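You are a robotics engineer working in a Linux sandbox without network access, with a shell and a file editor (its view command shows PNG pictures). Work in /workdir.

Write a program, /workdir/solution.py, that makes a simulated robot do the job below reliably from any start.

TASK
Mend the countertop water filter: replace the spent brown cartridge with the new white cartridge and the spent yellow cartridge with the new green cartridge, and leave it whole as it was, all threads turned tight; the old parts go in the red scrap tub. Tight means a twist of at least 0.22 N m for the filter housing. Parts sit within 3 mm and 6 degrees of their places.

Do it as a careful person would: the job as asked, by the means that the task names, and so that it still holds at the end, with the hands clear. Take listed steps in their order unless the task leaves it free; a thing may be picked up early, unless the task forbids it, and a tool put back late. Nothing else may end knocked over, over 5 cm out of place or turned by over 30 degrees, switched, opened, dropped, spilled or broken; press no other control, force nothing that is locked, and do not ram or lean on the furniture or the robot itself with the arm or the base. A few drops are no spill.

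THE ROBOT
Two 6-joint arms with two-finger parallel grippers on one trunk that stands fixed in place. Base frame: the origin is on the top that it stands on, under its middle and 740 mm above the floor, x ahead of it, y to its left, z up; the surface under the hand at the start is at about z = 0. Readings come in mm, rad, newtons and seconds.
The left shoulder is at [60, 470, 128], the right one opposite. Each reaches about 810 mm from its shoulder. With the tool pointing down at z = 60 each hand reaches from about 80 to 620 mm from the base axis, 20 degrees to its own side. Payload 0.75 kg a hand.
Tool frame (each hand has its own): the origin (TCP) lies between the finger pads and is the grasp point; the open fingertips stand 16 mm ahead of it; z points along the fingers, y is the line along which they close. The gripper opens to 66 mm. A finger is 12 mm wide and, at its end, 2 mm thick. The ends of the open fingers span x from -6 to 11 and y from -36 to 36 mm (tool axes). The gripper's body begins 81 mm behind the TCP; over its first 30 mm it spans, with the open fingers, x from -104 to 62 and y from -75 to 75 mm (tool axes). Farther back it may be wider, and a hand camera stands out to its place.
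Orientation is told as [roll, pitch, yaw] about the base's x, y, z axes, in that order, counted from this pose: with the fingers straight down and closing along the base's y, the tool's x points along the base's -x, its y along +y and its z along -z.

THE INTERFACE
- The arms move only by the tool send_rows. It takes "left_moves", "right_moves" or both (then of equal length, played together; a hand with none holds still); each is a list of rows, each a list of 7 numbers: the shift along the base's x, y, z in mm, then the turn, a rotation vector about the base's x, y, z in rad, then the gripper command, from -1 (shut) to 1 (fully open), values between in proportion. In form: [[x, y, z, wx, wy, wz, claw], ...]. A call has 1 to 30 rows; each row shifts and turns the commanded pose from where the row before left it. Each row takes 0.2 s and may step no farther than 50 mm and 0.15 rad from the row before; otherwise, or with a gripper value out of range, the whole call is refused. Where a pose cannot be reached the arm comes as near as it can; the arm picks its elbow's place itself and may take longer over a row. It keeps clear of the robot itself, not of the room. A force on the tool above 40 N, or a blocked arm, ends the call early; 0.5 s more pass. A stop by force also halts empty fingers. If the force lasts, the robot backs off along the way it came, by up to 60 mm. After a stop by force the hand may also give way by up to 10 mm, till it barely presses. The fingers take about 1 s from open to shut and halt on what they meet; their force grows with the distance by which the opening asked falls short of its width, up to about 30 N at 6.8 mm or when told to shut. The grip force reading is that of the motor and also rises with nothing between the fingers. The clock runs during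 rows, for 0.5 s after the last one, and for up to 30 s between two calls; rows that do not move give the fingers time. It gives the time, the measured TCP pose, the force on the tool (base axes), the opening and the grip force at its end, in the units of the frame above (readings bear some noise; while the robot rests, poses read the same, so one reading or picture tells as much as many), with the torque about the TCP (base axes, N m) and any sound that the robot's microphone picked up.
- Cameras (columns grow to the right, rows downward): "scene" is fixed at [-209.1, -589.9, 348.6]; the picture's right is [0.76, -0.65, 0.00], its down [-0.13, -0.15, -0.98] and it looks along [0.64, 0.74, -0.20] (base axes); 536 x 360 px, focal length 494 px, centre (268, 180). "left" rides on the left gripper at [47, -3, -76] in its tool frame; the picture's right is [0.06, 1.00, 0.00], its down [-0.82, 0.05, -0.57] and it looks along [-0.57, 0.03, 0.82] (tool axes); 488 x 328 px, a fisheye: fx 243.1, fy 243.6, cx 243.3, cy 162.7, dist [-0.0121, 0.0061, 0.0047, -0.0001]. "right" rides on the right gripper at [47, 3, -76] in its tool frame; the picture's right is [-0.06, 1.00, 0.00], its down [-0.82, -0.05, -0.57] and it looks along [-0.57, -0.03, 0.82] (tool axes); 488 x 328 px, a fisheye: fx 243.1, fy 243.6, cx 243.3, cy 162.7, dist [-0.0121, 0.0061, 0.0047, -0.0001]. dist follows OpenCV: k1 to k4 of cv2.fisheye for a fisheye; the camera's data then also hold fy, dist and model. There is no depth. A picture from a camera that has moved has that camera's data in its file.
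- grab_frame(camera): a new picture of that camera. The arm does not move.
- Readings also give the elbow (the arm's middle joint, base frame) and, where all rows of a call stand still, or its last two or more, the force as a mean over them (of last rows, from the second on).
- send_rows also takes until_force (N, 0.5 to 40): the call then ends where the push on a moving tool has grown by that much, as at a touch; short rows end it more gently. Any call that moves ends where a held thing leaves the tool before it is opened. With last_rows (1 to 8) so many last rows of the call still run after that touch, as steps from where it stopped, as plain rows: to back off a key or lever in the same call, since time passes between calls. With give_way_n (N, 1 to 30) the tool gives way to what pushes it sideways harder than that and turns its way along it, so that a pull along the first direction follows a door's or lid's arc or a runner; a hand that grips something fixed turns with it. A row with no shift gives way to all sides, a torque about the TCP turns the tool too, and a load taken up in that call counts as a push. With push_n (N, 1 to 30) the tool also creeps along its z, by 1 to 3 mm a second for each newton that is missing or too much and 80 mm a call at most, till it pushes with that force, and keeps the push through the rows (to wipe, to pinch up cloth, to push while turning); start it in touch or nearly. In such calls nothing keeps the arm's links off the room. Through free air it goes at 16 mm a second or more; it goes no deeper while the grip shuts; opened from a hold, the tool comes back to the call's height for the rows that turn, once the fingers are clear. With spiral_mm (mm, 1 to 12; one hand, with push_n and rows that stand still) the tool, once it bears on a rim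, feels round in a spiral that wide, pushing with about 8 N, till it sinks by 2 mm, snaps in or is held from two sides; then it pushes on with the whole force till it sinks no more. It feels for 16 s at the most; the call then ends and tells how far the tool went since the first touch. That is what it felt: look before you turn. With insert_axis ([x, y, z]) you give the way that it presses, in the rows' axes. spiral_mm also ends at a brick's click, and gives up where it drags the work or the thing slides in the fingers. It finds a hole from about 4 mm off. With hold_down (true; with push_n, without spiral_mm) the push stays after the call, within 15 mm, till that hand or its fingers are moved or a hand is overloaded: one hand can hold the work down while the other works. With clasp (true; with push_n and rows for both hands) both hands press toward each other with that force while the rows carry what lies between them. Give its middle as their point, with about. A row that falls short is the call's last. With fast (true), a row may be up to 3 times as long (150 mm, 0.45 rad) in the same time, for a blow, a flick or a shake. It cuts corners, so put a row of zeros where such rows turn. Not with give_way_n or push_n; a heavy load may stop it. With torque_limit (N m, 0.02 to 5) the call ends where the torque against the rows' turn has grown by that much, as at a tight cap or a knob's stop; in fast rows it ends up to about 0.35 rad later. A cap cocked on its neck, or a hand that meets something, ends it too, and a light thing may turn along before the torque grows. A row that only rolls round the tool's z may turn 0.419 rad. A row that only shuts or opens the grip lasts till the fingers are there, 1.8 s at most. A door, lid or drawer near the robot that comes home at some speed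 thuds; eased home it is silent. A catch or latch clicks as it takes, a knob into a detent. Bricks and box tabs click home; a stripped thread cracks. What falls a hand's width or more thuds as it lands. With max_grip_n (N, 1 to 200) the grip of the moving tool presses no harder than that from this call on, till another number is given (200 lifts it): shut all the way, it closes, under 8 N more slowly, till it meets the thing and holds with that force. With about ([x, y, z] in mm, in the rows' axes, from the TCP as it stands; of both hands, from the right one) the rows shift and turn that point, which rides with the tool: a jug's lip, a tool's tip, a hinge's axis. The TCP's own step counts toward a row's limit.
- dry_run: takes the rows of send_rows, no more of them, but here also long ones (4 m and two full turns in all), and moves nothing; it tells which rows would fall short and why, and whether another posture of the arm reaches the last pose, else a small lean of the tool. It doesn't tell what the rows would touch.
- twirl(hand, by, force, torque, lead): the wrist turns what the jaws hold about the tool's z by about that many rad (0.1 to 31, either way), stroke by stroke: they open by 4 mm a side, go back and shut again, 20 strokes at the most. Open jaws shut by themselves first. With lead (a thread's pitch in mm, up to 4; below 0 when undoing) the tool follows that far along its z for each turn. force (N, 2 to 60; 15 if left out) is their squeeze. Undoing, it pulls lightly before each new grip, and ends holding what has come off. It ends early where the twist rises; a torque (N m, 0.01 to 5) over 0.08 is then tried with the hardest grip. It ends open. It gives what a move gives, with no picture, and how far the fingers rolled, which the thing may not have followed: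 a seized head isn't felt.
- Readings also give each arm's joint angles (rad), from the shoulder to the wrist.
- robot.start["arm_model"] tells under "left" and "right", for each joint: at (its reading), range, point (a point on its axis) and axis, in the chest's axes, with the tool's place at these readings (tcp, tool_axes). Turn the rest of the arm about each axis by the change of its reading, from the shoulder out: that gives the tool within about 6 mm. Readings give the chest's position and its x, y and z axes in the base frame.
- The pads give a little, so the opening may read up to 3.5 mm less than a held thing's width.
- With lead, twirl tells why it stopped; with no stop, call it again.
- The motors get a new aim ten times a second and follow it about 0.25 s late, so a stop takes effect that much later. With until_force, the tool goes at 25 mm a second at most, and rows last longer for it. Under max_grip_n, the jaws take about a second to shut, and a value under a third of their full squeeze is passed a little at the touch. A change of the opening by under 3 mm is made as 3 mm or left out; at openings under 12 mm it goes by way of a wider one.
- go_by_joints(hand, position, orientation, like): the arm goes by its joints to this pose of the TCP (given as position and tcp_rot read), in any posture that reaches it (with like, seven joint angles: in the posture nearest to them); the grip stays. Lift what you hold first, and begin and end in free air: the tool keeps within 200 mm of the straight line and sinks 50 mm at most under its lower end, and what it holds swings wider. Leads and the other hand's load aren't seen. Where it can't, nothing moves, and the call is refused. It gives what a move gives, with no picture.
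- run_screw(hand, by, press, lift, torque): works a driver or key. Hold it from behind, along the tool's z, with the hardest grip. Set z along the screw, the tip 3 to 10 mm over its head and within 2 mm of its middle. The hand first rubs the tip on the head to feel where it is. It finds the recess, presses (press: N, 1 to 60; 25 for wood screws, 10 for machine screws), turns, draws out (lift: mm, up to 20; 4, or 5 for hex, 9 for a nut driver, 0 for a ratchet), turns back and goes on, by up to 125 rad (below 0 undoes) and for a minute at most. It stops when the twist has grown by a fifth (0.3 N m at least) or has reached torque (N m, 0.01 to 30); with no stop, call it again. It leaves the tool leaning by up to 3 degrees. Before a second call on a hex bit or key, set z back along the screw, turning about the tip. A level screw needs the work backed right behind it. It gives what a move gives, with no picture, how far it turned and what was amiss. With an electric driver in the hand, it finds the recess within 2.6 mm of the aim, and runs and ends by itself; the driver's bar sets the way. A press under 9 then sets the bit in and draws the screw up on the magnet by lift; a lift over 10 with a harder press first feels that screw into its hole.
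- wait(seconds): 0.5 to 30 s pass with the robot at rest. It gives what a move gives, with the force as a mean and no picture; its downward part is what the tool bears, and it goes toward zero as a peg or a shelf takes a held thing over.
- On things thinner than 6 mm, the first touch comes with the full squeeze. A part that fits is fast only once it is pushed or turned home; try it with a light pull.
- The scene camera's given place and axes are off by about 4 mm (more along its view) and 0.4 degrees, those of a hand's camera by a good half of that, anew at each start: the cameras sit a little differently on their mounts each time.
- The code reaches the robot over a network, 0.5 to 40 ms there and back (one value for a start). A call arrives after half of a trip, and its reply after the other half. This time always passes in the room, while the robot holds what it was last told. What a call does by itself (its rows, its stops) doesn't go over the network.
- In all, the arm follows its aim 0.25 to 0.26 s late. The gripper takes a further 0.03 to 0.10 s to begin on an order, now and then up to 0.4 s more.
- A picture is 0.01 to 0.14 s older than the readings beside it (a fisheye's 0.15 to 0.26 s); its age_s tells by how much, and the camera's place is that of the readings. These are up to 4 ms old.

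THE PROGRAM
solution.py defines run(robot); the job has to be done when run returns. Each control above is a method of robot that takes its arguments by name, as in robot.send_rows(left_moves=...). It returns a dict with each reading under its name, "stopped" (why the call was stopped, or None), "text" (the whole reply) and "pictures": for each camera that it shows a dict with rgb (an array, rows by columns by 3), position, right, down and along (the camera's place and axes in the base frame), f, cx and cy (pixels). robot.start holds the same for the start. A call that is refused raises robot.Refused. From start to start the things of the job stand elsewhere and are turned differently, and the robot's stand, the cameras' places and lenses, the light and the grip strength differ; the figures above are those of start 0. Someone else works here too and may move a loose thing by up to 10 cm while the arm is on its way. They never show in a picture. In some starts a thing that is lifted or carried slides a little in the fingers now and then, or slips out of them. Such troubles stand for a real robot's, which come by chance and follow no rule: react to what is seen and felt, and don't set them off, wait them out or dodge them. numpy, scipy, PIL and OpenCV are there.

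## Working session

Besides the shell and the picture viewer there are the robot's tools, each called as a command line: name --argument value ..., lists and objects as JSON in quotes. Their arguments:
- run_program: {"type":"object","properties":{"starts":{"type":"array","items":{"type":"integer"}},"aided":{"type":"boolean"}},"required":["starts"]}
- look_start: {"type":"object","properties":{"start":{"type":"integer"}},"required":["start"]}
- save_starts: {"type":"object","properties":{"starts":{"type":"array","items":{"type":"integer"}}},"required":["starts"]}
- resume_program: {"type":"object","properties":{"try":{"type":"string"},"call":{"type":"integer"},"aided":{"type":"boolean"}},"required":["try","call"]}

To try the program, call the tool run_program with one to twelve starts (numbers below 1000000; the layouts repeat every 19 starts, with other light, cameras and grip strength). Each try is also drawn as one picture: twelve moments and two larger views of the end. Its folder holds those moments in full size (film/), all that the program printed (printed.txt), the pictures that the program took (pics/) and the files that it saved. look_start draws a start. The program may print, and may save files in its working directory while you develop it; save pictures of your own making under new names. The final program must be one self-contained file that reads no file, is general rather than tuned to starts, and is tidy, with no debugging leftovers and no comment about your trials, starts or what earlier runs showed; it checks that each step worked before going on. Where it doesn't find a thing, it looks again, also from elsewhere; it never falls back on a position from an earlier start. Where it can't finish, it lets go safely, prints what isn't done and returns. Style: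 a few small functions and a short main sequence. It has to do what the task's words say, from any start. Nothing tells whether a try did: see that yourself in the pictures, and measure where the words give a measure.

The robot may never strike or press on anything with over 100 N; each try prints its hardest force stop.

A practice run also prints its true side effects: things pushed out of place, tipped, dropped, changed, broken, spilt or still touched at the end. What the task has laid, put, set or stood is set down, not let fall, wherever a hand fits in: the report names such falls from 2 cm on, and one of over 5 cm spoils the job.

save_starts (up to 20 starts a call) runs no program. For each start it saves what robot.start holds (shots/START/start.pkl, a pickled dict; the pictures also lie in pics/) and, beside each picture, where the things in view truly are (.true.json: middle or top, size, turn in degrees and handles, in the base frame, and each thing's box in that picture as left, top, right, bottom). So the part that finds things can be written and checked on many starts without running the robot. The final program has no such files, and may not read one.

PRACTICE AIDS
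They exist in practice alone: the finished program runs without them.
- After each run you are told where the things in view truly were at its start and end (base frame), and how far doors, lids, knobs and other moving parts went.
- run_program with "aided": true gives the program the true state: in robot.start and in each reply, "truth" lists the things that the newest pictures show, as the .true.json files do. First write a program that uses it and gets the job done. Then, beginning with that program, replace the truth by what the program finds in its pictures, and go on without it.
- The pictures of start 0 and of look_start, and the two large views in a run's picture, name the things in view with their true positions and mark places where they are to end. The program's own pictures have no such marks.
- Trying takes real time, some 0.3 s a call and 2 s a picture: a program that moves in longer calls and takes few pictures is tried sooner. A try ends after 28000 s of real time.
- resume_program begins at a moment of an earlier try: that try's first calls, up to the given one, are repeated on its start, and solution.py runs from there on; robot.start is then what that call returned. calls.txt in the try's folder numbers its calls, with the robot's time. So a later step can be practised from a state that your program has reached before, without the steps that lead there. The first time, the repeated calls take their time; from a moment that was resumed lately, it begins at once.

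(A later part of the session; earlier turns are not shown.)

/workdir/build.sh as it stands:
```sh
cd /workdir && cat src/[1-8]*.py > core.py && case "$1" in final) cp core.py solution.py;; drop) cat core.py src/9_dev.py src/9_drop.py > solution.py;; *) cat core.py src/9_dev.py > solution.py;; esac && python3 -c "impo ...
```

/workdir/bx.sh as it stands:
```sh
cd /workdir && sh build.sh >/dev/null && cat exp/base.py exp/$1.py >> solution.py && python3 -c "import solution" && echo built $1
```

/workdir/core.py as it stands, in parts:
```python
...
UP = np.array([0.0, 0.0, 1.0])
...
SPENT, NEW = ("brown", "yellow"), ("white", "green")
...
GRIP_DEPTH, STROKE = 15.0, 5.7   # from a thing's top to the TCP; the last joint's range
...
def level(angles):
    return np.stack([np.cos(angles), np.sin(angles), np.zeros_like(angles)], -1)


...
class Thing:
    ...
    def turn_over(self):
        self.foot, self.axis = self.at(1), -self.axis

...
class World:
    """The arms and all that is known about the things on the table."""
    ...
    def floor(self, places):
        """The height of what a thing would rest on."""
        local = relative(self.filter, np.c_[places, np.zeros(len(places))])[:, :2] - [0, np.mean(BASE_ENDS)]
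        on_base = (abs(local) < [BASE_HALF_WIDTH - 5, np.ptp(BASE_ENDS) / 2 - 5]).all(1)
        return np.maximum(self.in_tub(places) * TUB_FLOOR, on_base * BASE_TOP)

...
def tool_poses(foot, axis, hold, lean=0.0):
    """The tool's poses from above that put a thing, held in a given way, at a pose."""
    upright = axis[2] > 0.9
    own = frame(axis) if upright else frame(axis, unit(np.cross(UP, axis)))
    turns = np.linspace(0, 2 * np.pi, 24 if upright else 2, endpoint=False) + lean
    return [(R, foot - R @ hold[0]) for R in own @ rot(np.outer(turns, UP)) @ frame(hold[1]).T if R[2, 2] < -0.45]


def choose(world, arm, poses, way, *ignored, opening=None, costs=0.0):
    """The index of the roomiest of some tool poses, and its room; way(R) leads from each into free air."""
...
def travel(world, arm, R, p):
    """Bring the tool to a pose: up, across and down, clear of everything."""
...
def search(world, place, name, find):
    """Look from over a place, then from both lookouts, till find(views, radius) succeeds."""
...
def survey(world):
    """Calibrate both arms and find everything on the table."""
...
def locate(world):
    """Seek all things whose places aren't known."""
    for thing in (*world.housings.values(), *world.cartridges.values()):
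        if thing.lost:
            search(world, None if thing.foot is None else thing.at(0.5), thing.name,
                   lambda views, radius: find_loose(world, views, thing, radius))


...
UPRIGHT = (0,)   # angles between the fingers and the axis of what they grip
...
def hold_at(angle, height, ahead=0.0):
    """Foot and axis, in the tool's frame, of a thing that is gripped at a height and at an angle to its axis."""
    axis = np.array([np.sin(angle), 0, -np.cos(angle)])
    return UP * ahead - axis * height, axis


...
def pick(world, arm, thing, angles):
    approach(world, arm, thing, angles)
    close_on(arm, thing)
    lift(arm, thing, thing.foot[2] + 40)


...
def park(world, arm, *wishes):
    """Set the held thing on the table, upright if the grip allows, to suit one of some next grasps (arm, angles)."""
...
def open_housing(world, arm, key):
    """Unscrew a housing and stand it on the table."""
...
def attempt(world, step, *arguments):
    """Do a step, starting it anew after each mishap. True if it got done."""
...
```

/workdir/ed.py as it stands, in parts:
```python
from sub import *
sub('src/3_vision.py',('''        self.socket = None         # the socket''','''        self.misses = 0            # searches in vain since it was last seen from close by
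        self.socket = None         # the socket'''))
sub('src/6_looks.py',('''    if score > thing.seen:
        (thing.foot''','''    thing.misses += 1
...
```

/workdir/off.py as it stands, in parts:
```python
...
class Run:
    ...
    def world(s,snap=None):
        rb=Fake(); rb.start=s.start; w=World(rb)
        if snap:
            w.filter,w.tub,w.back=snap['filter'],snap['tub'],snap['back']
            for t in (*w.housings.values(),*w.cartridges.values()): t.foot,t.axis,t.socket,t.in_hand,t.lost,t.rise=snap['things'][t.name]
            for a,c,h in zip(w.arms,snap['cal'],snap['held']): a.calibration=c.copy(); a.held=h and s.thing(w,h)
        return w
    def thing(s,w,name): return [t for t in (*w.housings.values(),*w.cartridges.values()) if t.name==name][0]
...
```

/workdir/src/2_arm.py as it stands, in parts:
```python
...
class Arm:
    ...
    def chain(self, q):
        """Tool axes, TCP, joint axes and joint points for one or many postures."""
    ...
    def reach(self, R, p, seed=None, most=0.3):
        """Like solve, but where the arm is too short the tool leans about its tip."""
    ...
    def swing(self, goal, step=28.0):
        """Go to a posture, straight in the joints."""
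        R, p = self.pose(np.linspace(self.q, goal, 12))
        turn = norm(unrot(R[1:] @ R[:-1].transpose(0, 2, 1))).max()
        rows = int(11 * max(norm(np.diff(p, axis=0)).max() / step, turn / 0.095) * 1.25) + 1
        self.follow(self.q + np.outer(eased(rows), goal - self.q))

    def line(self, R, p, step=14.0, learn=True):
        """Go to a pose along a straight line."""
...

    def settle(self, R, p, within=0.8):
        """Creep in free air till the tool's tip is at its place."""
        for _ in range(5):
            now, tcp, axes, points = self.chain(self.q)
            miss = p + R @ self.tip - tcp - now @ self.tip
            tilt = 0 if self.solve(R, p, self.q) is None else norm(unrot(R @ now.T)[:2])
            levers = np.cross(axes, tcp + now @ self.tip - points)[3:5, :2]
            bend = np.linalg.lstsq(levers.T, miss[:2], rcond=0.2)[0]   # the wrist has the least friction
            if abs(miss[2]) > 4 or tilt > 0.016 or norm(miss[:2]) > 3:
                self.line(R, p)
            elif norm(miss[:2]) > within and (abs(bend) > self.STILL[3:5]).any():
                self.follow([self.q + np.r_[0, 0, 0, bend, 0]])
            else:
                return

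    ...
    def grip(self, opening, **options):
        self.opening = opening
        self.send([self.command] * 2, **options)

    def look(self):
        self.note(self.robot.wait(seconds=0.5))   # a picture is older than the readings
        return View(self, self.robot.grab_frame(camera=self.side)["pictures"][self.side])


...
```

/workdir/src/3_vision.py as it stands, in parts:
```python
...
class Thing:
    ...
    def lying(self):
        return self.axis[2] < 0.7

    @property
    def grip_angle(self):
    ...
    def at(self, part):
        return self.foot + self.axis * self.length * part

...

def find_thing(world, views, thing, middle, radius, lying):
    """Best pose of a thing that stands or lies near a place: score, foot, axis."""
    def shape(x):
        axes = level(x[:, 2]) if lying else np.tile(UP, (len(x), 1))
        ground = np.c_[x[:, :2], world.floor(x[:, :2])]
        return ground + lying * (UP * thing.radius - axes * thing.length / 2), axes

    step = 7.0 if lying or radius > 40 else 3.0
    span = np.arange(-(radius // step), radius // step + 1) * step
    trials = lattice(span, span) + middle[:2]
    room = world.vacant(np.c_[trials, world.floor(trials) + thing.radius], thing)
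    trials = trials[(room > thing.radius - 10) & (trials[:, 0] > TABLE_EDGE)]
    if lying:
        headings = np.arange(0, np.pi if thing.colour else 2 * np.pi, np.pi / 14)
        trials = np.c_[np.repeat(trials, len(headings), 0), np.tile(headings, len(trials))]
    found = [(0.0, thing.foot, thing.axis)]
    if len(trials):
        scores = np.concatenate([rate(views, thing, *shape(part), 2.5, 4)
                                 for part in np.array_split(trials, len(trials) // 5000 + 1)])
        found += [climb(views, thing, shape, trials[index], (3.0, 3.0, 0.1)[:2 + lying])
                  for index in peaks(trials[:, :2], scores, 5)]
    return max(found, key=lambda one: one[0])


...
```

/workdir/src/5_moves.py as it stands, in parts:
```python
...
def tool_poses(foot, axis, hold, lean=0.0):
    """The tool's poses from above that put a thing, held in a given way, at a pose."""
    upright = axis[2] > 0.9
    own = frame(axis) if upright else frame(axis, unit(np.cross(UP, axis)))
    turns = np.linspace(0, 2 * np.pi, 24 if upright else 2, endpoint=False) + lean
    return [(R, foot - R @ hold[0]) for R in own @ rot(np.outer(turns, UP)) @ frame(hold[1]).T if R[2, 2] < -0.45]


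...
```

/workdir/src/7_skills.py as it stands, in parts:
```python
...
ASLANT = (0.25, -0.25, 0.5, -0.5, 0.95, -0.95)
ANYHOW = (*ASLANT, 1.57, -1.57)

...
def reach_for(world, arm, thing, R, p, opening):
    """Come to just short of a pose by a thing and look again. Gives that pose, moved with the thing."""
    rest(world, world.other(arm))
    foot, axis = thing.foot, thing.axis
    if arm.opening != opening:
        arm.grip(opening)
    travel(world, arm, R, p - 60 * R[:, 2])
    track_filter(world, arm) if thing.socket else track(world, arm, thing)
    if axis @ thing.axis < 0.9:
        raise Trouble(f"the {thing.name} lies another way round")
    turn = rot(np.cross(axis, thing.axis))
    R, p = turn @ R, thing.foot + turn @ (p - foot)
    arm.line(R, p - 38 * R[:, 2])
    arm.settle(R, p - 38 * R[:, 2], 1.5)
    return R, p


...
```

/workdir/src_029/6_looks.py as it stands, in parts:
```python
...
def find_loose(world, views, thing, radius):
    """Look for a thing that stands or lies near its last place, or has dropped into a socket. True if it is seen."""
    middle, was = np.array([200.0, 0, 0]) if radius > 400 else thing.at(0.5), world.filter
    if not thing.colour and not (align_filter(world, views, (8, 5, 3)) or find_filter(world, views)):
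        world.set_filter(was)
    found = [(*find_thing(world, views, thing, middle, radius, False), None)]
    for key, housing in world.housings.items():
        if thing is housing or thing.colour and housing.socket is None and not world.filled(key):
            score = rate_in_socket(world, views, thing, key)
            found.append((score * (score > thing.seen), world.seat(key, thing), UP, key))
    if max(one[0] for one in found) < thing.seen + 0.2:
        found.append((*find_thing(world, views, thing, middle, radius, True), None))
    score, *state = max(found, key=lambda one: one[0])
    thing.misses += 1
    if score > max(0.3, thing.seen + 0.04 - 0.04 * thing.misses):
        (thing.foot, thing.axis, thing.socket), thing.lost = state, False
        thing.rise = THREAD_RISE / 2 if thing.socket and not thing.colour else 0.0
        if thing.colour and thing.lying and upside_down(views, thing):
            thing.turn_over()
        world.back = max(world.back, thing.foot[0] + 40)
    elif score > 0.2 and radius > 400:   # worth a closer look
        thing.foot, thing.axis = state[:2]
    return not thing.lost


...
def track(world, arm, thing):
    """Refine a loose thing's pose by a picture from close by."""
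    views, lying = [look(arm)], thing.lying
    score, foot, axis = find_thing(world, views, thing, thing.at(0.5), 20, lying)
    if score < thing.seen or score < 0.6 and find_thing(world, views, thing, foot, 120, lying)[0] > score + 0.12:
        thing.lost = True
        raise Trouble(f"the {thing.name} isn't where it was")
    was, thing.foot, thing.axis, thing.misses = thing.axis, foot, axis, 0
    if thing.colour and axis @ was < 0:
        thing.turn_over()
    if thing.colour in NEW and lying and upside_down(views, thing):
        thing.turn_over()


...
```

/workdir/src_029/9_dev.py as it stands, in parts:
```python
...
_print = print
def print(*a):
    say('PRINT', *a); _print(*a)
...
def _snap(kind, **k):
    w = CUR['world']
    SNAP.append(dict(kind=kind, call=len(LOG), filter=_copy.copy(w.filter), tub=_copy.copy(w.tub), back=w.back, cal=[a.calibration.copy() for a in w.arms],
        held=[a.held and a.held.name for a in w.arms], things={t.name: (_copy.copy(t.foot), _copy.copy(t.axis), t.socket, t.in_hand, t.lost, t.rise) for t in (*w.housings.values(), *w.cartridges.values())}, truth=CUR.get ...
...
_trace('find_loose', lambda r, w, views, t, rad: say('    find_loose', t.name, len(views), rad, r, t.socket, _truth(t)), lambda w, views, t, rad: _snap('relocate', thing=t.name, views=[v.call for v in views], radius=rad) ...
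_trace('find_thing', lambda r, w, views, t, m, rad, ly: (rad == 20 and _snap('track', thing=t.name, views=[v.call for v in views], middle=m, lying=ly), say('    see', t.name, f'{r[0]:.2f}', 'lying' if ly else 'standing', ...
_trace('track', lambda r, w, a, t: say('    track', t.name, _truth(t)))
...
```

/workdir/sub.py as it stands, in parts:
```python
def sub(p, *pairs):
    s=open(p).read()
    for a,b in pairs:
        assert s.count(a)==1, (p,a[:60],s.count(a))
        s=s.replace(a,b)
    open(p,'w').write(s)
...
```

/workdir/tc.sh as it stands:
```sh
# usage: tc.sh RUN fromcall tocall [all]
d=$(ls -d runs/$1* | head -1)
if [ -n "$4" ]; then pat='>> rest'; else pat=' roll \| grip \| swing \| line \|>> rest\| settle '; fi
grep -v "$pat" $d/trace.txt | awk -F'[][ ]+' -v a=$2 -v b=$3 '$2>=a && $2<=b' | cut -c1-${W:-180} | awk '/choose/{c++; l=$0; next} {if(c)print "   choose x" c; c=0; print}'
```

```bash
cd /workdir && cat exp/base.py; cat exp/e5.py | head -30; W=170 sh tc.sh 031_start58 340 400 all | grep -v "choose x\|>> drag" | grep -v " roll " | head -70
```

```text
def restore(robot, folder, call):
    st, L, SN = pickle.load(open('/workdir/runs/' + folder + '/log.pkl', 'rb'))
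    now = robot.start; robot.start = st; w = World(robot); robot.start = now
    snap = [x for x in SN if x['call'] <= call][-1]
    w.filter, w.tub, w.back = snap['filter'], snap['tub'], snap['back']
    every = (*w.housings.values(), *w.cartridges.values())
    for t in every: t.foot, t.axis, t.socket, t.in_hand, t.lost, t.rise = snap['things'][t.name]
    last = [x[2] for x in L[:call] if 'left_position' in x[2]][-1]
    for a, c, h in zip(w.arms, snap['cal'], snap['held']):
        a.calibration = c.copy(); a.held = h and [t for t in every if t.name == h][0]
        a.note(last); a.command = a.angles.copy(); a.opening = 0.0 if h else min(OPEN, round(a.gap))
    return w
def tru(name, near):
    c = [t for t in CUR.get('truth', []) if name in t['name'] and 'centre' in t]
    if not c: return None
    t = min(c, key=lambda t: norm(np.array(t['centre'][:2]) - near[:2])); return t['centre'], t['tilt'], t['yaw']
def note(tag, arm, name='housing'):
    r = arm.reply; s = arm.side
    _print(tag, 'tip', arm.tip_place, 'F', r[s + '_force'], 'Tz', arm.torque, 'g', arm.gap, 'j6 %.2f' % arm.angles[5], tru(name, arm.pose()[1]), (r['stopped'] or '')[:60])
import re
def _run(robot):
    w = World(robot); rnd = np.random.default_rng(1); out = []
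    for k in range(140):
        arm = w.arms[k % 2]; R0, p0 = arm.pose(); sg = 1 if k % 2 == 0 else -1
        az = sg * rnd.uniform(-0.7, 1.3); z = rnd.uniform(20, 200)
        R = rot(rnd.uniform(0, 0.6) * level(rnd.uniform(0, 2 * np.pi))) @ rot(UP * rnd.uniform(-2, 2) ) @ DOWN
        a = level(az) * 220 + UP * z
        if arm.solve(R, a) is None or abs(arm.solve(R, a)[5]) > 2.4: continue
        rows = [[*(a - p0), *unrot(R @ R0.T), 1]] + [[*(-level(az) * 7), 0, 0, 0, 1]] * 29
        r = robot.dry_run(**{arm.side + '_moves': rows})
        out.append((arm.side, R, a, az, r['text']))
    pickle.dump(out, open('dry.pkl', 'wb')); _print(len(out), out[0][-1][:600])
[347 t=588]     see green cartridge 0.28 standing 170 [ 21.9 200.    0. ]
[347 t=588]     in_socket green cartridge yellow 0.04
[347 t=588]     see green cartridge 0.79 lying 170 [ 20.3 184.1  16.5]
[347 t=588]     upside_down green cartridge False
[347 t=588]     find_loose green cartridge 6 170 True None est [ 29.7 230.6  16.5] tilt 90.0 err [-0.3  1.6 -0.5] truetilt 90
[347 t=588] >> insert right green cartridge yellow
[347 t=588] >> pick left green cartridge
[348 t=592]        grip l 1 p [132.  118.2 249.2] tip z 249.2  F [-2.3, 4.7, -3.7] T [-0.1, 0.04, 0.13] j6 -2.62 gap 45.4 
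[349 t=599]        swing l 1 p [ 30.6 231.2 143.1] tip z 143.1  F [0.9, -7.1, 3.3] T [0.11, 0.01, -0.09] j6 -0.14 gap 45.4 
[350 t=601]        line l 1 p [ 30.2 231.6  84.3] tip z 84.3 miss [0.5 0.9 1.8] 0.2 F [0.8, -0.2, 4.0] T [0.09, -0.06, -0.12] j6 -0.14 gap 45.4 
[352 t=602]     see green cartridge 0.75 lying 20 [ 20.9 183.5  16.5]
[352 t=602]     upside_down green cartridge False
[352 t=602]     track green cartridge est [ 30.6 230.   16.5] tilt 90.0 err [ 0.6  1.  -0.5] truetilt 90
[353 t=603]        line l 1 p [ 31.2 229.9  58.7] tip z 58.7 miss [ 0.6 -0.1 -1.8] 0.2 F [-1.5, -0.6, 4.0] T [0.11, -0.12, 0.06] j6 -0.15 gap 45.4 
[353 t=603]        settle l 0 p [ 31.2 229.9  58.7] tip z 58.7 miss [ 0.6 -0.1 -1.8] 0.2 F [-1.5, -0.6, 4.0] T [0.11, -0.12, 0.06] j6 -0.15 gap 45.4 
[354 t=605]        line l 1 p [ 30.2 230.7  22.5] tip z 22.5 miss [-0.4  0.7  0. ] 0.2 F [1.0, -1.2, 4.4] T [0.1, 0.05, -0.04] j6 -0.16 gap 45.4 
[354 t=605]        settle l 0 p [ 30.2 230.7  22.5] tip z 22.5 miss [-0.4  0.7  0. ] 0.2 F [1.0, -1.2, 4.4] T [0.1, 0.05, -0.04] j6 -0.16 gap 45.4 
[355 t=606]        grip l 1 p [ 30.5 230.9  22. ] tip z 22.0  F [0.9, 1.4, 2.4] T [-0.21, 0.08, 0.16] j6 -0.16 gap 30.7 
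[356 t=608]        line l 1 p [ 30.4 230.3  63.1] tip z 57.5 miss [-0.  -0.6  1. ] 0.1 F [0.6, 0.0, -6.9] T [-0.07, 0.07, -0.07] j6 -0.16 gap 30.7 
[358 t=609]     hold green cartridge 0.73 [-47.1   0.3   5.1] 90.1 gap 30.7 est [ 31.1 230.6  57.9] tilt 90.0 err [0.1 2.6 0.9] truetilt 90
[358 t=609] >> park left
[359 t=620]        swing l 1 p [  8.9 157.   64.7] tip z 59.7  F [1.6, 8.1, -1.7] T [-0.09, 0.07, 0.17] j6 -1.48 gap 30.7 
[361 t=621]     hold green cartridge 0.76 [-47.    0.4   5.5] 90.0 gap 30.7 est [  9.3 156.6  59.3] tilt 90.2 err [0.3 0.6 0.3] truetilt 90
[362 t=623]        line l 1 p [  8.4 153.8  28. ] tip z 22.7 miss [-1.1 -2.5  1.2] 0.3 F [-0.7, -1.7, 3.5] T [0.09, -0.05, 0.06] j6 -1.49 gap 30.7 
[365 t=627]        lower l 3 p [  8.1 152.3  21.8] tip z 16.6  F [0.4, 1.1, 16.8] T [0.26, -0.24, -0.03] j6 -1.49 gap 30.7 0.13726681860345735
[365 t=627] >> let_go left
[367 t=629]        grip l 1 p [  7.5 152.4  21.8] tip z 21.8  F [-0.7, 1.4, -1.7] T [-0.1, -0.07, 0.05] j6 -1.50 gap 52.5 
[368 t=631]        line l 1 p [  8.3 151.4  82.4] tip z 82.4 miss [-0.1 -1.7 -1.4] 0.3 F [-0.1, -2.0, -5.0] T [-0.1, -0.06, 0.04] j6 -1.49 gap 52.5 
[370 t=632]     see green cartridge 0.75 lying 20 [-39.7 148.2  16.5]
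[370 t=632]     upside_down green cartridge False
[370 t=632]     track green cartridge est [  7.8 147.9  16.5] tilt 90.0 err [-0.2  0.9 -0.5] truetilt 90
[370 t=632] >> pick right green cartridge
[371 t=634]        line l 1 p [  8.  152.2 147.5] tip z 147.5 miss [-0.3  0.8  2. ] 0.3 F [-0.5, 3.8, -4.5] T [-0.06, -0.1, 0.08] j6 -1.49 gap 52.5 
[373 t=644]        swing l 2 p [259.4 423.  289.4] tip z 289.4  F [1.2, -1.2, -3.6] T [0.1, -0.02, 0.0] j6 0.16 gap 52.5 
[374 t=645]        grip r 1 p [ 252.5 -423.2  291.2] tip z 291.2  F [-0.3, -0.9, -1.2] T [0.09, -0.11, -0.01] j6 0.23 gap 45.4 
[376 t=655]        swing r 2 p [ 84.4 136.1 149.9] tip z 149.9  F [-4.8, -22.1, -3.9] T [-0.19, -0.11, -0.01] j6 -1.89 gap 45.4 
[377 t=658]        line r 1 p [ 84.4 136.2  73. ] tip z 73.0 miss [ 2.3  0.3 -0.8] 0.7 F [-4.6, -24.1, -1.7] T [0.17, 0.06, 0.01] j6 -1.90 gap 45.4 
[379 t=658]     see green cartridge 0.83 lying 20 [-43.4 150.1  16.5]
[379 t=658]     upside_down green cartridge False
[379 t=658]     track green cartridge est [  4.1 149.7  16.5] tilt 90.0 err [-3.9  2.7 -0.5] truetilt 90
[380 t=660]        line r 1 p [ 64.7 139.9  55.2] tip z 55.2 miss [-0.9 -1.2 -1.1] 0.0 F [-0.4, -3.8, 2.0] T [-0.05, -0.11, 0.13] j6 -1.88 gap 45.4 
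[380 t=660]        settle r 0 p [ 64.7 139.9  55.2] tip z 55.2 miss [-0.9 -1.2 -1.1] 0.0 F [-0.4, -3.8, 2.0] T [-0.05, -0.11, 0.13] j6 -1.88 gap 45.4 
[381 t=662]        line r 1 p [ 43.3 149.5  25.5] tip z 25.5 miss [-0.2  2.1 -0.5] 0.1 F [0.4, -7.8, 2.4] T [-0.03, -0.09, 0.05] j6 -1.87 gap 45.4 
[384 t=664]        line r 1 p [ 42.2 145.3  24.5] tip z 24.5 miss [-1.4 -2.1 -1.5] 1.0 F [-1.0, -14.9, 2.7] T [-0.28, 0.13, 0.17] j6 -1.87 gap 45.8 
[385 t=665]        line r 1 p [ 47.1 149.7  24.8] tip z 24.8 miss [ 3.5  2.2 -1.2] 0.7 F [3.0, 20.9, 2.5] T [-0.43, -0.04, 0.08] j6 -1.89 gap 45.8 
[386 t=666]        line r 1 p [ 46.3 146.6  24.9] tip z 24.9 miss [ 2.8 -0.8 -1.1] 0.5 F [-2.6, -15.0, -1.8] T [0.17, 0.06, -0.06] j6 -1.89 gap 45.4 
[386 t=666]        settle r 5 p [ 46.3 146.6  24.9] tip z 24.9 miss [ 2.8 -0.8 -1.1] 0.5 F [-2.6, -15.0, -1.8] T [0.17, 0.06, -0.06] j6 -1.89 gap 45.4 
[387 t=668]        grip r 1 p [ 46.1 148.3  28.4] tip z 28.4  F [4.5, 21.6, 2.2] T [-0.21, -0.13, 0.08] j6 -1.89 gap 31.7 
[388 t=669]        line r 1 p [ 46.2 148.   57.2] tip z 45.5 miss [  0.1   0.3 -11. ] 0.3 F [4.7, 26.6, -1.9] T [-0.12, -0.13, 0.07] j6 -1.85 gap 31.7 
[390 t=670]     hold green cartridge 0.81 [-66.8   0.1  60.9] 55.1 gap 31.7 est [  4.  150.7  46.2] tilt 90.2 err [-3.   1.7  0.2] truetilt 90
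[390 t=670] >> park right
[390 t=670] PRINT Mishap: the right arm has no clear way
[390 t=670] >> recover 
[391 t=674]        line r 1 p [ 46.1 147.7  58.1] tip z 46.9 miss [-0.  -0.2  0.6] 0.0 F [4.3, 22.4, -2.3] T [-0.14, -0.12, 0.03] j6 -1.85 gap 31.7 
[391 t=674] >> insert right green cartridge yellow
[391 t=674] >> park right
[391 t=674] PRINT Mishap: the right arm has no clear way
[391 t=674] >> recover 
[392 t=678]        line r 1 p [ 46.  147.9  59.4] tip z 48.3 miss [-0.1  0.2  1.4] 0.1 F [2.7, 11.1, -3.2] T [0.02, -0.12, 0.03] j6 -1.85 gap 31.7 
[392 t=678] >> insert right green cartridge yellow
[392 t=678] >> park right
[392 t=678] PRINT Mishap: the right arm has no clear way
[392 t=678] >> recover 
[393 t=681]        line r 1 p [ 46.  147.9  59.4] tip z 48.3 miss [0. 0. 0.] 0.0 F [1.8, 9.4, -2.4] T [0.02, -0.15, -0.02] j6 -1.85 gap 31.7 
[393 t=681] >> insert right green cartridge yellow
[393 t=681] >> park right
[393 t=681] PRINT Mishap: the right arm has no clear way
[393 t=681] >> recover 
[394 t=685]        line r 1 p [ 44.8 148.   60.7] tip z 49.5 miss [-1.2 -0.1  1.2] 0.1 F [0.9, 8.7, -3.0] T [0.02, -0.13, -0.02] j6 -1.85 gap 31.7 
[394 t=685] >> insert right green cartridge yellow
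```

```bash
cd /workdir && cp -r src src_031 && cat > /tmp/ed1.py <<'EOF'
from sub import *
sub('src/3_vision.py',
("""        return self.axis[2] < 0.7

""", """        return self.stance == 0

    @property
    def stance(self):
        \"\"\"1 if it stands, 0 if it lies, -1 if it stands on its head.\"\"\"
        return int(self.axis[2] / 0.7)

"""),
("""def find_thing(world, views, thing, middle, radius, lying):
    \"\"\"Best pose of a thing that stands or lies near a place: score, foot, axis.\"\"\"
    def shape(x):
        axes = level(x[:, 2]) if lying else np.tile(UP, (len(x), 1))
        ground = np.c_[x[:, :2], world.floor(x[:, :2])]
        return ground + lying * (UP * thing.radius - axes * thing.length / 2), axes

    step""", """def find_thing(world, views, thing, middle, radius, stance):
    \"\"\"Best pose of a thing in a stance near a place: score, foot, axis.\"\"\"
    def shape(x):
        axes = level(x[:, 2]) if lying else np.tile(UP * stance, (len(x), 1))
        heights = world.floor(x[:, :2]) + (thing.radius if lying else thing.length / 2)
        return np.c_[x[:, :2], heights] - axes * thing.length / 2, axes

    lying = stance == 0
    step"""))
sub('src/6_looks.py',
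("found = [(*find_thing(world, views, thing, middle, radius, False), None)]", "found = [(*find_thing(world, views, thing, middle, radius, 1), None)]"),
("""    if max(one[0] for one in found) < thing.seen + 0.2:
        found.append((*find_thing(world, views, thing, middle, radius, True), None))
""", """    for stance in (0,) if thing.colour else (0, -1):
        if max(one[0] for one in found) < thing.seen + 0.2:
            found.append((*find_thing(world, views, thing, middle, radius, stance), None))
"""),
("""    views, lying = [look(arm)], thing.lying
    score, foot, axis = find_thing(world, views, thing, thing.at(0.5), 20, lying)
    if score < thing.seen or score < 0.6 and find_thing(world, views, thing, foot, 120, lying)[0] > score + 0.12:""",
"""    views, stance = [look(arm)], thing.stance
    score, foot, axis = find_thing(world, views, thing, thing.at(0.5), 20, stance)
    if score < thing.seen or score < 0.6 and find_thing(world, views, thing, foot, 120, stance)[0] > score + 0.12:"""),
("if thing.colour in NEW and lying and upside_down", "if thing.colour in NEW and thing.lying and upside_down"))
sub('src/5_moves.py', ("upright = axis[2] > 0.9", "upright = abs(axis[2]) > 0.9"))
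sub('src/7_skills.py', ("ANYHOW = (*ASLANT, 1.57, -1.57)", "ANYHOW = (*ASLANT, 1.57, -1.57, 2.3, -2.3)"),
("""    arm.grip(opening)
    arm.line(R, p - 62 * R[:, 2])
""", """    arm.grip(opening)
    arm.back_off(R, p - 62 * R[:, 2])
"""))
sub('src/2_arm.py',
("""    def settle(self""", """    def back_off(self, R, p):
        \"\"\"Go to a pose nearby or, if the wrist doesn't allow that, just to its place.\"\"\"
        if self.reach(R, p, self.q) is not None:
            return self.line(R, p)
        _, tcp, axes, points = self.chain(self.q)
        levers = np.cross(axes, tcp - points)[:3]
        return self.swing(self.q + np.r_[np.linalg.lstsq(levers.T, p - tcp, rcond=0.1)[0], 0, 0, 0], 14.0)

    def settle(self"""))
sub('src/9_dev.py', ("'lying' if ly else 'standing'", "('lying', 'standing', 'inverted')[ly]"))
EOF
python3 /tmp/ed1.py && sh build.sh && W=200 sh tc.sh 031_start54 104 135 | grep -v "choose x" | head -20; cat t7.py; head -c 600 viz.py
```

```text
1628 core.py
[104 t=172] PRINT dropped housing of the brown cartridge from [101.2, 210.9, 216.9]
[104 t=172] PRINT Mishap: the left arm was stopped: DEV DROP
[104 t=172] >> recover 
[104 t=172] >> let_go left
[107 t=177] >> search housing of the brown cartridge
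[127 t=192]     align 6 True filter [208.4 -15.6] 0.4 fit 451/0.96 err [8.4 4.4]
[127 t=192]     see housing of the brown cartridge 0.32 standing 170 [176.7  37.9  38. ]
[127 t=192]     in_socket housing of the brown cartridge brown 0.45
[127 t=192]     see housing of the brown cartridge 0.56 lying 170 [140.8 213.3  27. ]
[127 t=192]     find_loose housing of the brown cartridge 6 170 True None est [189.7 186.   27. ] tilt 90.0 err [8.7 5.  0. ] truetilt 90
[127 t=192] >> open_housing left brown
[127 t=192] >> discard brown cartridge
[127 t=192] >> pick left brown cartridge
[133 t=217]     align 1 True filter [206.8 -16.4] 0.3 fit 125/0.94 err [6.8 3.6]
from off import *
r=Run(sys.argv[1]); ims=[]
for c in map(int,sys.argv[2:]):
    w,v=r.at(c); held=[a.held for a in w.arms if a.held]
    if v.arm.held: measure_hold(v,v.arm.held)
    im=draw(v,w,held,scale=1.3); cv2.putText(im,str(c),(5,20),0,0.7,(255,255,0),2); ims.append(im)
    print(c,[(t['name'][:8],t['centre'],t['tilt']) for t in v.truth if 'centre' in t and ('housing' in t['name'] or 'white' in t['name']) ])
sheet(ims,2)
import numpy as np, cv2
from PIL import Image
import core
from core import *
def draw(view,w,things=(),edges=True,scale=1,reach=None):
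    im=cv2.resize(np.clip(view.rgb,0,255).astype(np.uint8),None,fx=scale,fy=scale,interpolation=cv2.INTER_CUBIC)
    m=cv2.resize(view.clear,None,fx=scale,fy=scale,interpolation=cv2.INTER_NEAREST)==0
    im[m]=(im[m]*0.6).astype(np.uint8)
    def dots(px,c):
        for x,y in (px+.5)*scale-.5:
            if 0<=x<im.shape[1]-1 and 0<=y<im.shape[0]-1: im[int(round(y)),int(round(x))]=c
    if edges and w.filter is not None:
        model,*_=filter_edges(relative
```

```bash
cd /workdir && W=190 sh tc.sh 031_start54 215 300 | grep -v "choose x\|align" | head -50
```

```text
[216 t=331]        lower l 6 p [206.8  67.5 116.4] tip z 37.9  F [1.2, -3.6, 12.5] T [0.56, 0.12, 0.04] j6 1.26 gap 30.5 -0.06841035250093341
[216 t=331] >> let_go left
[221 t=336]     in_socket white cartridge brown 0.80
[221 t=336] >> close_housing left brown
[221 t=336] >> put_on left housing of the brown cartridge brown
[221 t=336] >> drag housing of the brown cartridge
[221 t=336] >> drag housing of the brown cartridge
[221 t=336] >> drag housing of the brown cartridge
[221 t=336] >> drag housing of the brown cartridge
[221 t=336] >> drag housing of the brown cartridge
[221 t=336] >> drag housing of the brown cartridge
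[221 t=336] >> drag housing of the brown cartridge
[221 t=336] >> drag housing of the brown cartridge
[221 t=336] >> drag housing of the brown cartridge
[221 t=336] >> pick left housing of the brown cartridge
[227 t=347]     see housing of the brown cartridge 0.53 lying 20 [235.6 153.7  27. ]
[227 t=347]     see housing of the brown cartridge 0.51 lying 120 [201.  181.8  27. ]
[227 t=347]     track housing of the brown cartridge est [187.3 182.1  27. ] tilt 90.0 err [6.3 1.1 0. ] truetilt 90
[227 t=347] PRINT Mishap: the housing of the brown cartridge lies another way round
[227 t=347] >> recover 
[227 t=347] >> let_go left
[230 t=351] >> close_housing left brown
[230 t=351] >> put_on left housing of the brown cartridge brown
[230 t=351] >> pick left housing of the brown cartridge
[233 t=364]     margin -1
[235 t=364]     see housing of the brown cartridge 0.61 lying 20 [234.7 156.9  27. ]
[235 t=364]     track housing of the brown cartridge est [186.6 185.5  27. ] tilt 90.0 err [5.6 4.5 0. ] truetilt 90
[244 t=374]     hold housing of the brown cartridge 0.50 [-77.   -0.7  64.9] 53.1 gap 53.2 est [188.1 188.1  62.2] tilt 88.4 err [ 5.1  5.1 -1.8] truetilt 90
[244 t=374] >> park left
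[249 t=389]     hold housing of the brown cartridge 0.73 [-71.4   0.5  73.6] 47.0 gap 53.1 est [103.3 205.9  93.4] tilt 5.5 err [0.3 4.9 1.4] truetilt 177
[252 t=393]        lower l 2 p [110.2 202.8 106.2] tip z 3.8  F [3.5, 0.8, 14.3] T [0.51, 0.0, -0.09] j6 0.74 gap 53.1 3.830281731200458
[252 t=393] >> let_go left
[257 t=398]     see housing of the brown cartridge 0.54 standing 20 [118.6 199.4   0. ]
[257 t=398]     see housing of the brown cartridge 0.54 standing 120 [118.6 199.4   0. ]
[257 t=398]     track housing of the brown cartridge est [118.6 199.4  56. ] tilt 0.0 err [6.6 2.4 0. ] truetilt 180
[257 t=398] >> pick left housing of the brown cartridge
[262 t=406]     see housing of the brown cartridge 0.49 standing 20 [118.9 200.3   0. ]
[262 t=406] PRINT Mishap: the housing of the brown cartridge isn't where it was
[262 t=406] >> recover 
[262 t=406] >> let_go left
[265 t=409] >> search housing of the brown cartridge
[284 t=424]     see housing of the brown cartridge 0.53 standing 170 [119.7 197.9   0. ]
[284 t=424]     in_socket housing of the brown cartridge brown 0.42
[284 t=424]     see housing of the brown cartridge 0.45 lying 170 [200.5 227.5  31. ]
[284 t=424]     find_loose housing of the brown cartridge 6 170 True None est [119.7 197.9  56. ] tilt 0.0 err [7.7 0.9 0. ] truetilt 180
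[284 t=424] >> close_housing left brown
[284 t=424] >> put_on left housing of the brown cartridge brown
[284 t=424] >> pick left housing of the brown cartridge
[288 t=442]     see housing of the brown cartridge 0.53 standing 20 [132.3 196.4   0. ]
[288 t=442]     see housing of the brown cartridge 0.53 standing 120 [132.3 196.5   0. ]
```

```bash
cd /workdir && python3 t7.py 031_start54 227 235 244 249 257 262 2>&1 | cut -c1-200
```

```text
227 [('white ca', [201.0, 65.0, 86.0], 0), ('filter h', [181.0, 181.0, 27.0], 90), ('filter h', [200.0, -20.0, 98.0], 0), ('filter h', [200.0, -105.0, 98.0], 0)]
235 [('white ca', [201.0, 65.0, 86.0], 0), ('filter h', [181.0, 181.0, 27.0], 90), ('filter h', [200.0, -20.0, 98.0], 0), ('filter h', [200.0, -105.0, 98.0], 0)]
244 [('white ca', [201.0, 65.0, 86.0], 0), ('filter h', [183.0, 183.0, 64.0], 90), ('filter h', [200.0, -20.0, 98.0], 0), ('filter h', [200.0, -105.0, 98.0], 0)]
249 [('white ca', [201.0, 65.0, 86.0], 0), ('filter h', [103.0, 201.0, 92.0], 177), ('filter h', [200.0, -20.0, 98.0], 0), ('filter h', [200.0, -105.0, 98.0], 0)]
257 [('white ca', [201.0, 65.0, 86.0], 0), ('filter h', [112.0, 197.0, 56.0], 180), ('filter h', [200.0, -20.0, 98.0], 0), ('filter h', [200.0, -105.0, 98.0], 0)]
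262 [('white ca', [201.0, 65.0, 86.0], 0), ('filter h', [112.0, 197.0, 56.0], 180), ('filter h', [200.0, -20.0, 98.0], 0), ('filter h', [200.0, -105.0, 98.0], 0)]
```

View /workdir/v/m.png

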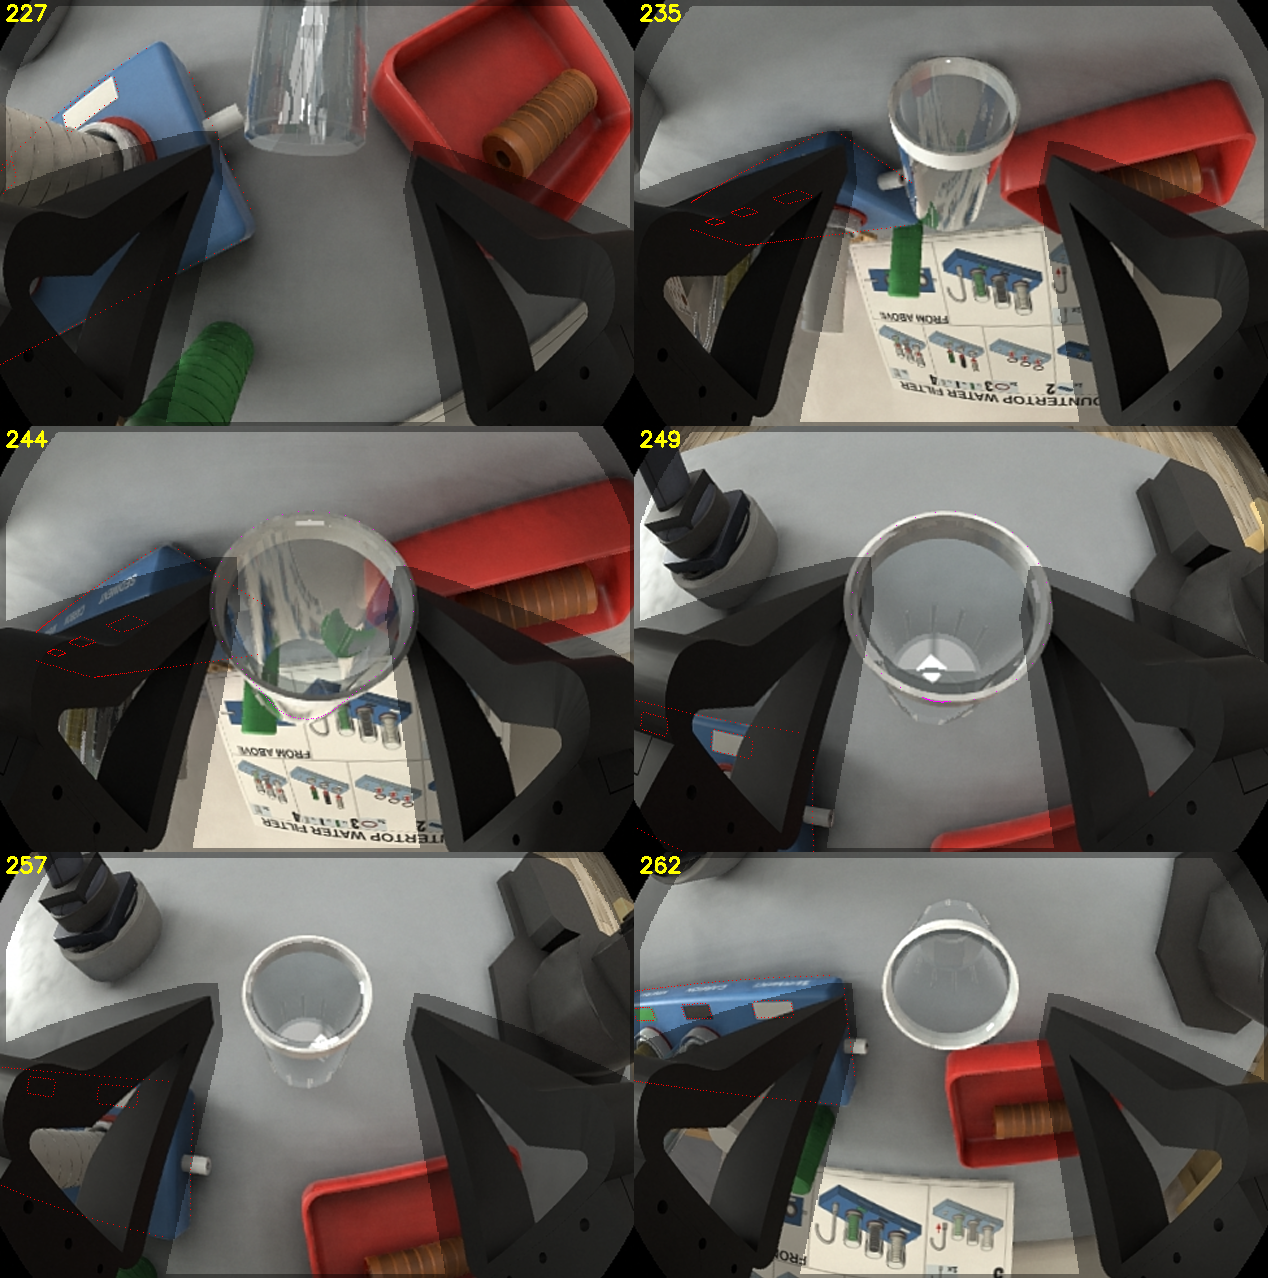

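```bash
cd /workdir && cat > t40.py <<'EOF'
from off import *
import os
n=0
for d in sorted(glob.glob('runs/0[23]*')):
    if not os.path.exists(d+'/log.pkl'): continue
    try: r=Run(d)
    except Exception as e: continue
    c=[s for s in r.SNAP if s['kind'] in('track','relocate') and 'housing' in s['thing'] and any(t['name']=='filter housing' and 'tilt' in t and 60<t['tilt'] for t in s['truth'] or [])]
    if c:
        print(d,[(s['kind'][0],s['call']) for s in c][:30]); last=c[0]
print([t for t in last['truth'] if t['name']=='filter housing' and t['tilt']>60])
EOF
python3 t40.py
```

```text
runs/020_start7 [('r', 23), ('t', 91), ('r', 118), ('t', 125), ('r', 153), ('t', 160), ('r', 184), ('t', 189)]
runs/021_start7 [('r', 23), ('t', 94), ('r', 121), ('t', 127), ('r', 152), ('t', 157), ('r', 182)]
runs/023_start7 [('r', 23), ('t', 84), ('r', 108), ('t', 115), ('r', 141), ('t', 147)]
runs/028_start35 [('r', 410), ('r', 452), ('r', 472), ('r', 514), ('r', 546), ('r', 581), ('r', 613), ('r', 648), ('r', 681), ('r', 717), ('r', 754), ('r', 791), ('r', 827)]
runs/029_start41 [('r', 310), ('t', 405), ('t', 427), ('t', 431), ('t', 456), ('t', 461), ('t', 480), ('t', 484), ('t', 504), ('t', 508), ('t', 525), ('t', 529), ('t', 546), ('t', 550), ('t', 566), ('t', 570), ('t', 586), ('t', 590), ('t', 614), ('t', 618), ('t', 634), ('t', 638), ('t', 659), ('t', 663), ('t', 681), ('t', 686), ('t', 707), ('t', 711), ('t', 730), ('t', 734)]
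runs/031_start53 [('r', 293), ('t', 385)]
runs/031_start54 [('r', 127), ('t', 227), ('t', 235), ('t', 257), ('t', 262), ('r', 284), ('t', 288), ('t', 309), ('t', 312), ('t', 332), ('t', 335), ('r', 357), ('t', 361), ('r', 383), ('t', 387), ('r', 409), ('t', 413), ('r', 435), ('t', 439), ('r', 461), ('t', 465), ('r', 487), ('t', 491), ('r', 513), ('t', 517), ('r', 539), ('t', 543), ('r', 565), ('t', 569), ('t', 591)]
runs/031_start55 [('r', 128), ('r', 169), ('r', 190), ('r', 231), ('t', 297), ('r', 322), ('t', 329), ('r', 354), ('t', 360), ('r', 383), ('t', 389), ('r', 412), ('t', 417), ('r', 440), ('t', 444)]
runs/031_start60 [('r', 125), ('t', 206), ('t', 228), ('t', 233), ('r', 359), ('t', 446)]
[{'name': 'filter housing', 'centre': [202.0, 109.0, 27.0], 'size': [54.0, 54.0, 112.0], 'yaw': -10.0, 'tilt': 90, 'foot_top_z': [-10.0, 65.0]}]
```

```bash
cd /workdir && cat > exp/e6.py <<'EOF'
def views_of(w, arm, h, tag, angles, rnd, leans):
    for angle in angles:
        ps = [p for lean in leans for p in tool_poses(h.foot, h.axis, hold_at(angle, h.length - GRIP_DEPTH if abs(angle) < 1.5 else h.length / 2), lean)]
        rnd.shuffle(ps); n = 0
        for R, p in ps:
            p = p + rnd.normal(0, 5, 3) * [1, 1, 0]
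            if choose(w, arm, [(R, p - 60 * R[:, 2])], lambda R: UP * 5)[1] < 8: continue
            try: travel(w, arm, R, p - 60 * R[:, 2])
            except Trouble as e: continue
            v = arm.look(); _snap(tag, thing=h.name, views=[v.call], angle=angle); n += 1
            if n == 2: break
def _run(robot):
    w = World(robot); survey(w); locate(w); rnd = np.random.default_rng(int(abs(robot.start['left_position'][0]) * 10))
    k = int(rnd.integers(2)); arm, key = w.arms[k], SPENT[k]; h = w.housings[key]
    open_housing(w, arm, key)
    pick(w, arm, h, (1.08, -1.08)); park(w, arm, (arm, ASLANT))
    views_of(w, arm, h, 'lyingview', (0.5, -0.5, 0.95, -0.95, 1.57, 2.2, -2.2, 2.6, -2.6), rnd, (0, 0.2, -0.2))
    search(w, h.at(0.5), '', lambda views, r: (_snap('lyinground', thing=h.name, views=[v.call for v in views]), True)[1])
    global track
    keep = track; track = lambda *a: None
    h.turn_over(); pick(w, arm, h, ASLANT); park(w, arm, (arm, UPRIGHT)); h.turn_over()
    track = keep
    views_of(w, arm, h, 'invview', (3.14, 2.3, -2.3, 2.7), rnd, (0,))
    search(w, h.at(0.5), '', lambda views, r: (_snap('invround', thing=h.name, views=[v.call for v in views]), True)[1])
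    h.lost = True
    _print(attempt(w, close_housing, arm, key), attempt(w, clear_hands))
EOF
sh bx.sh e6
```

```text
built e6
```

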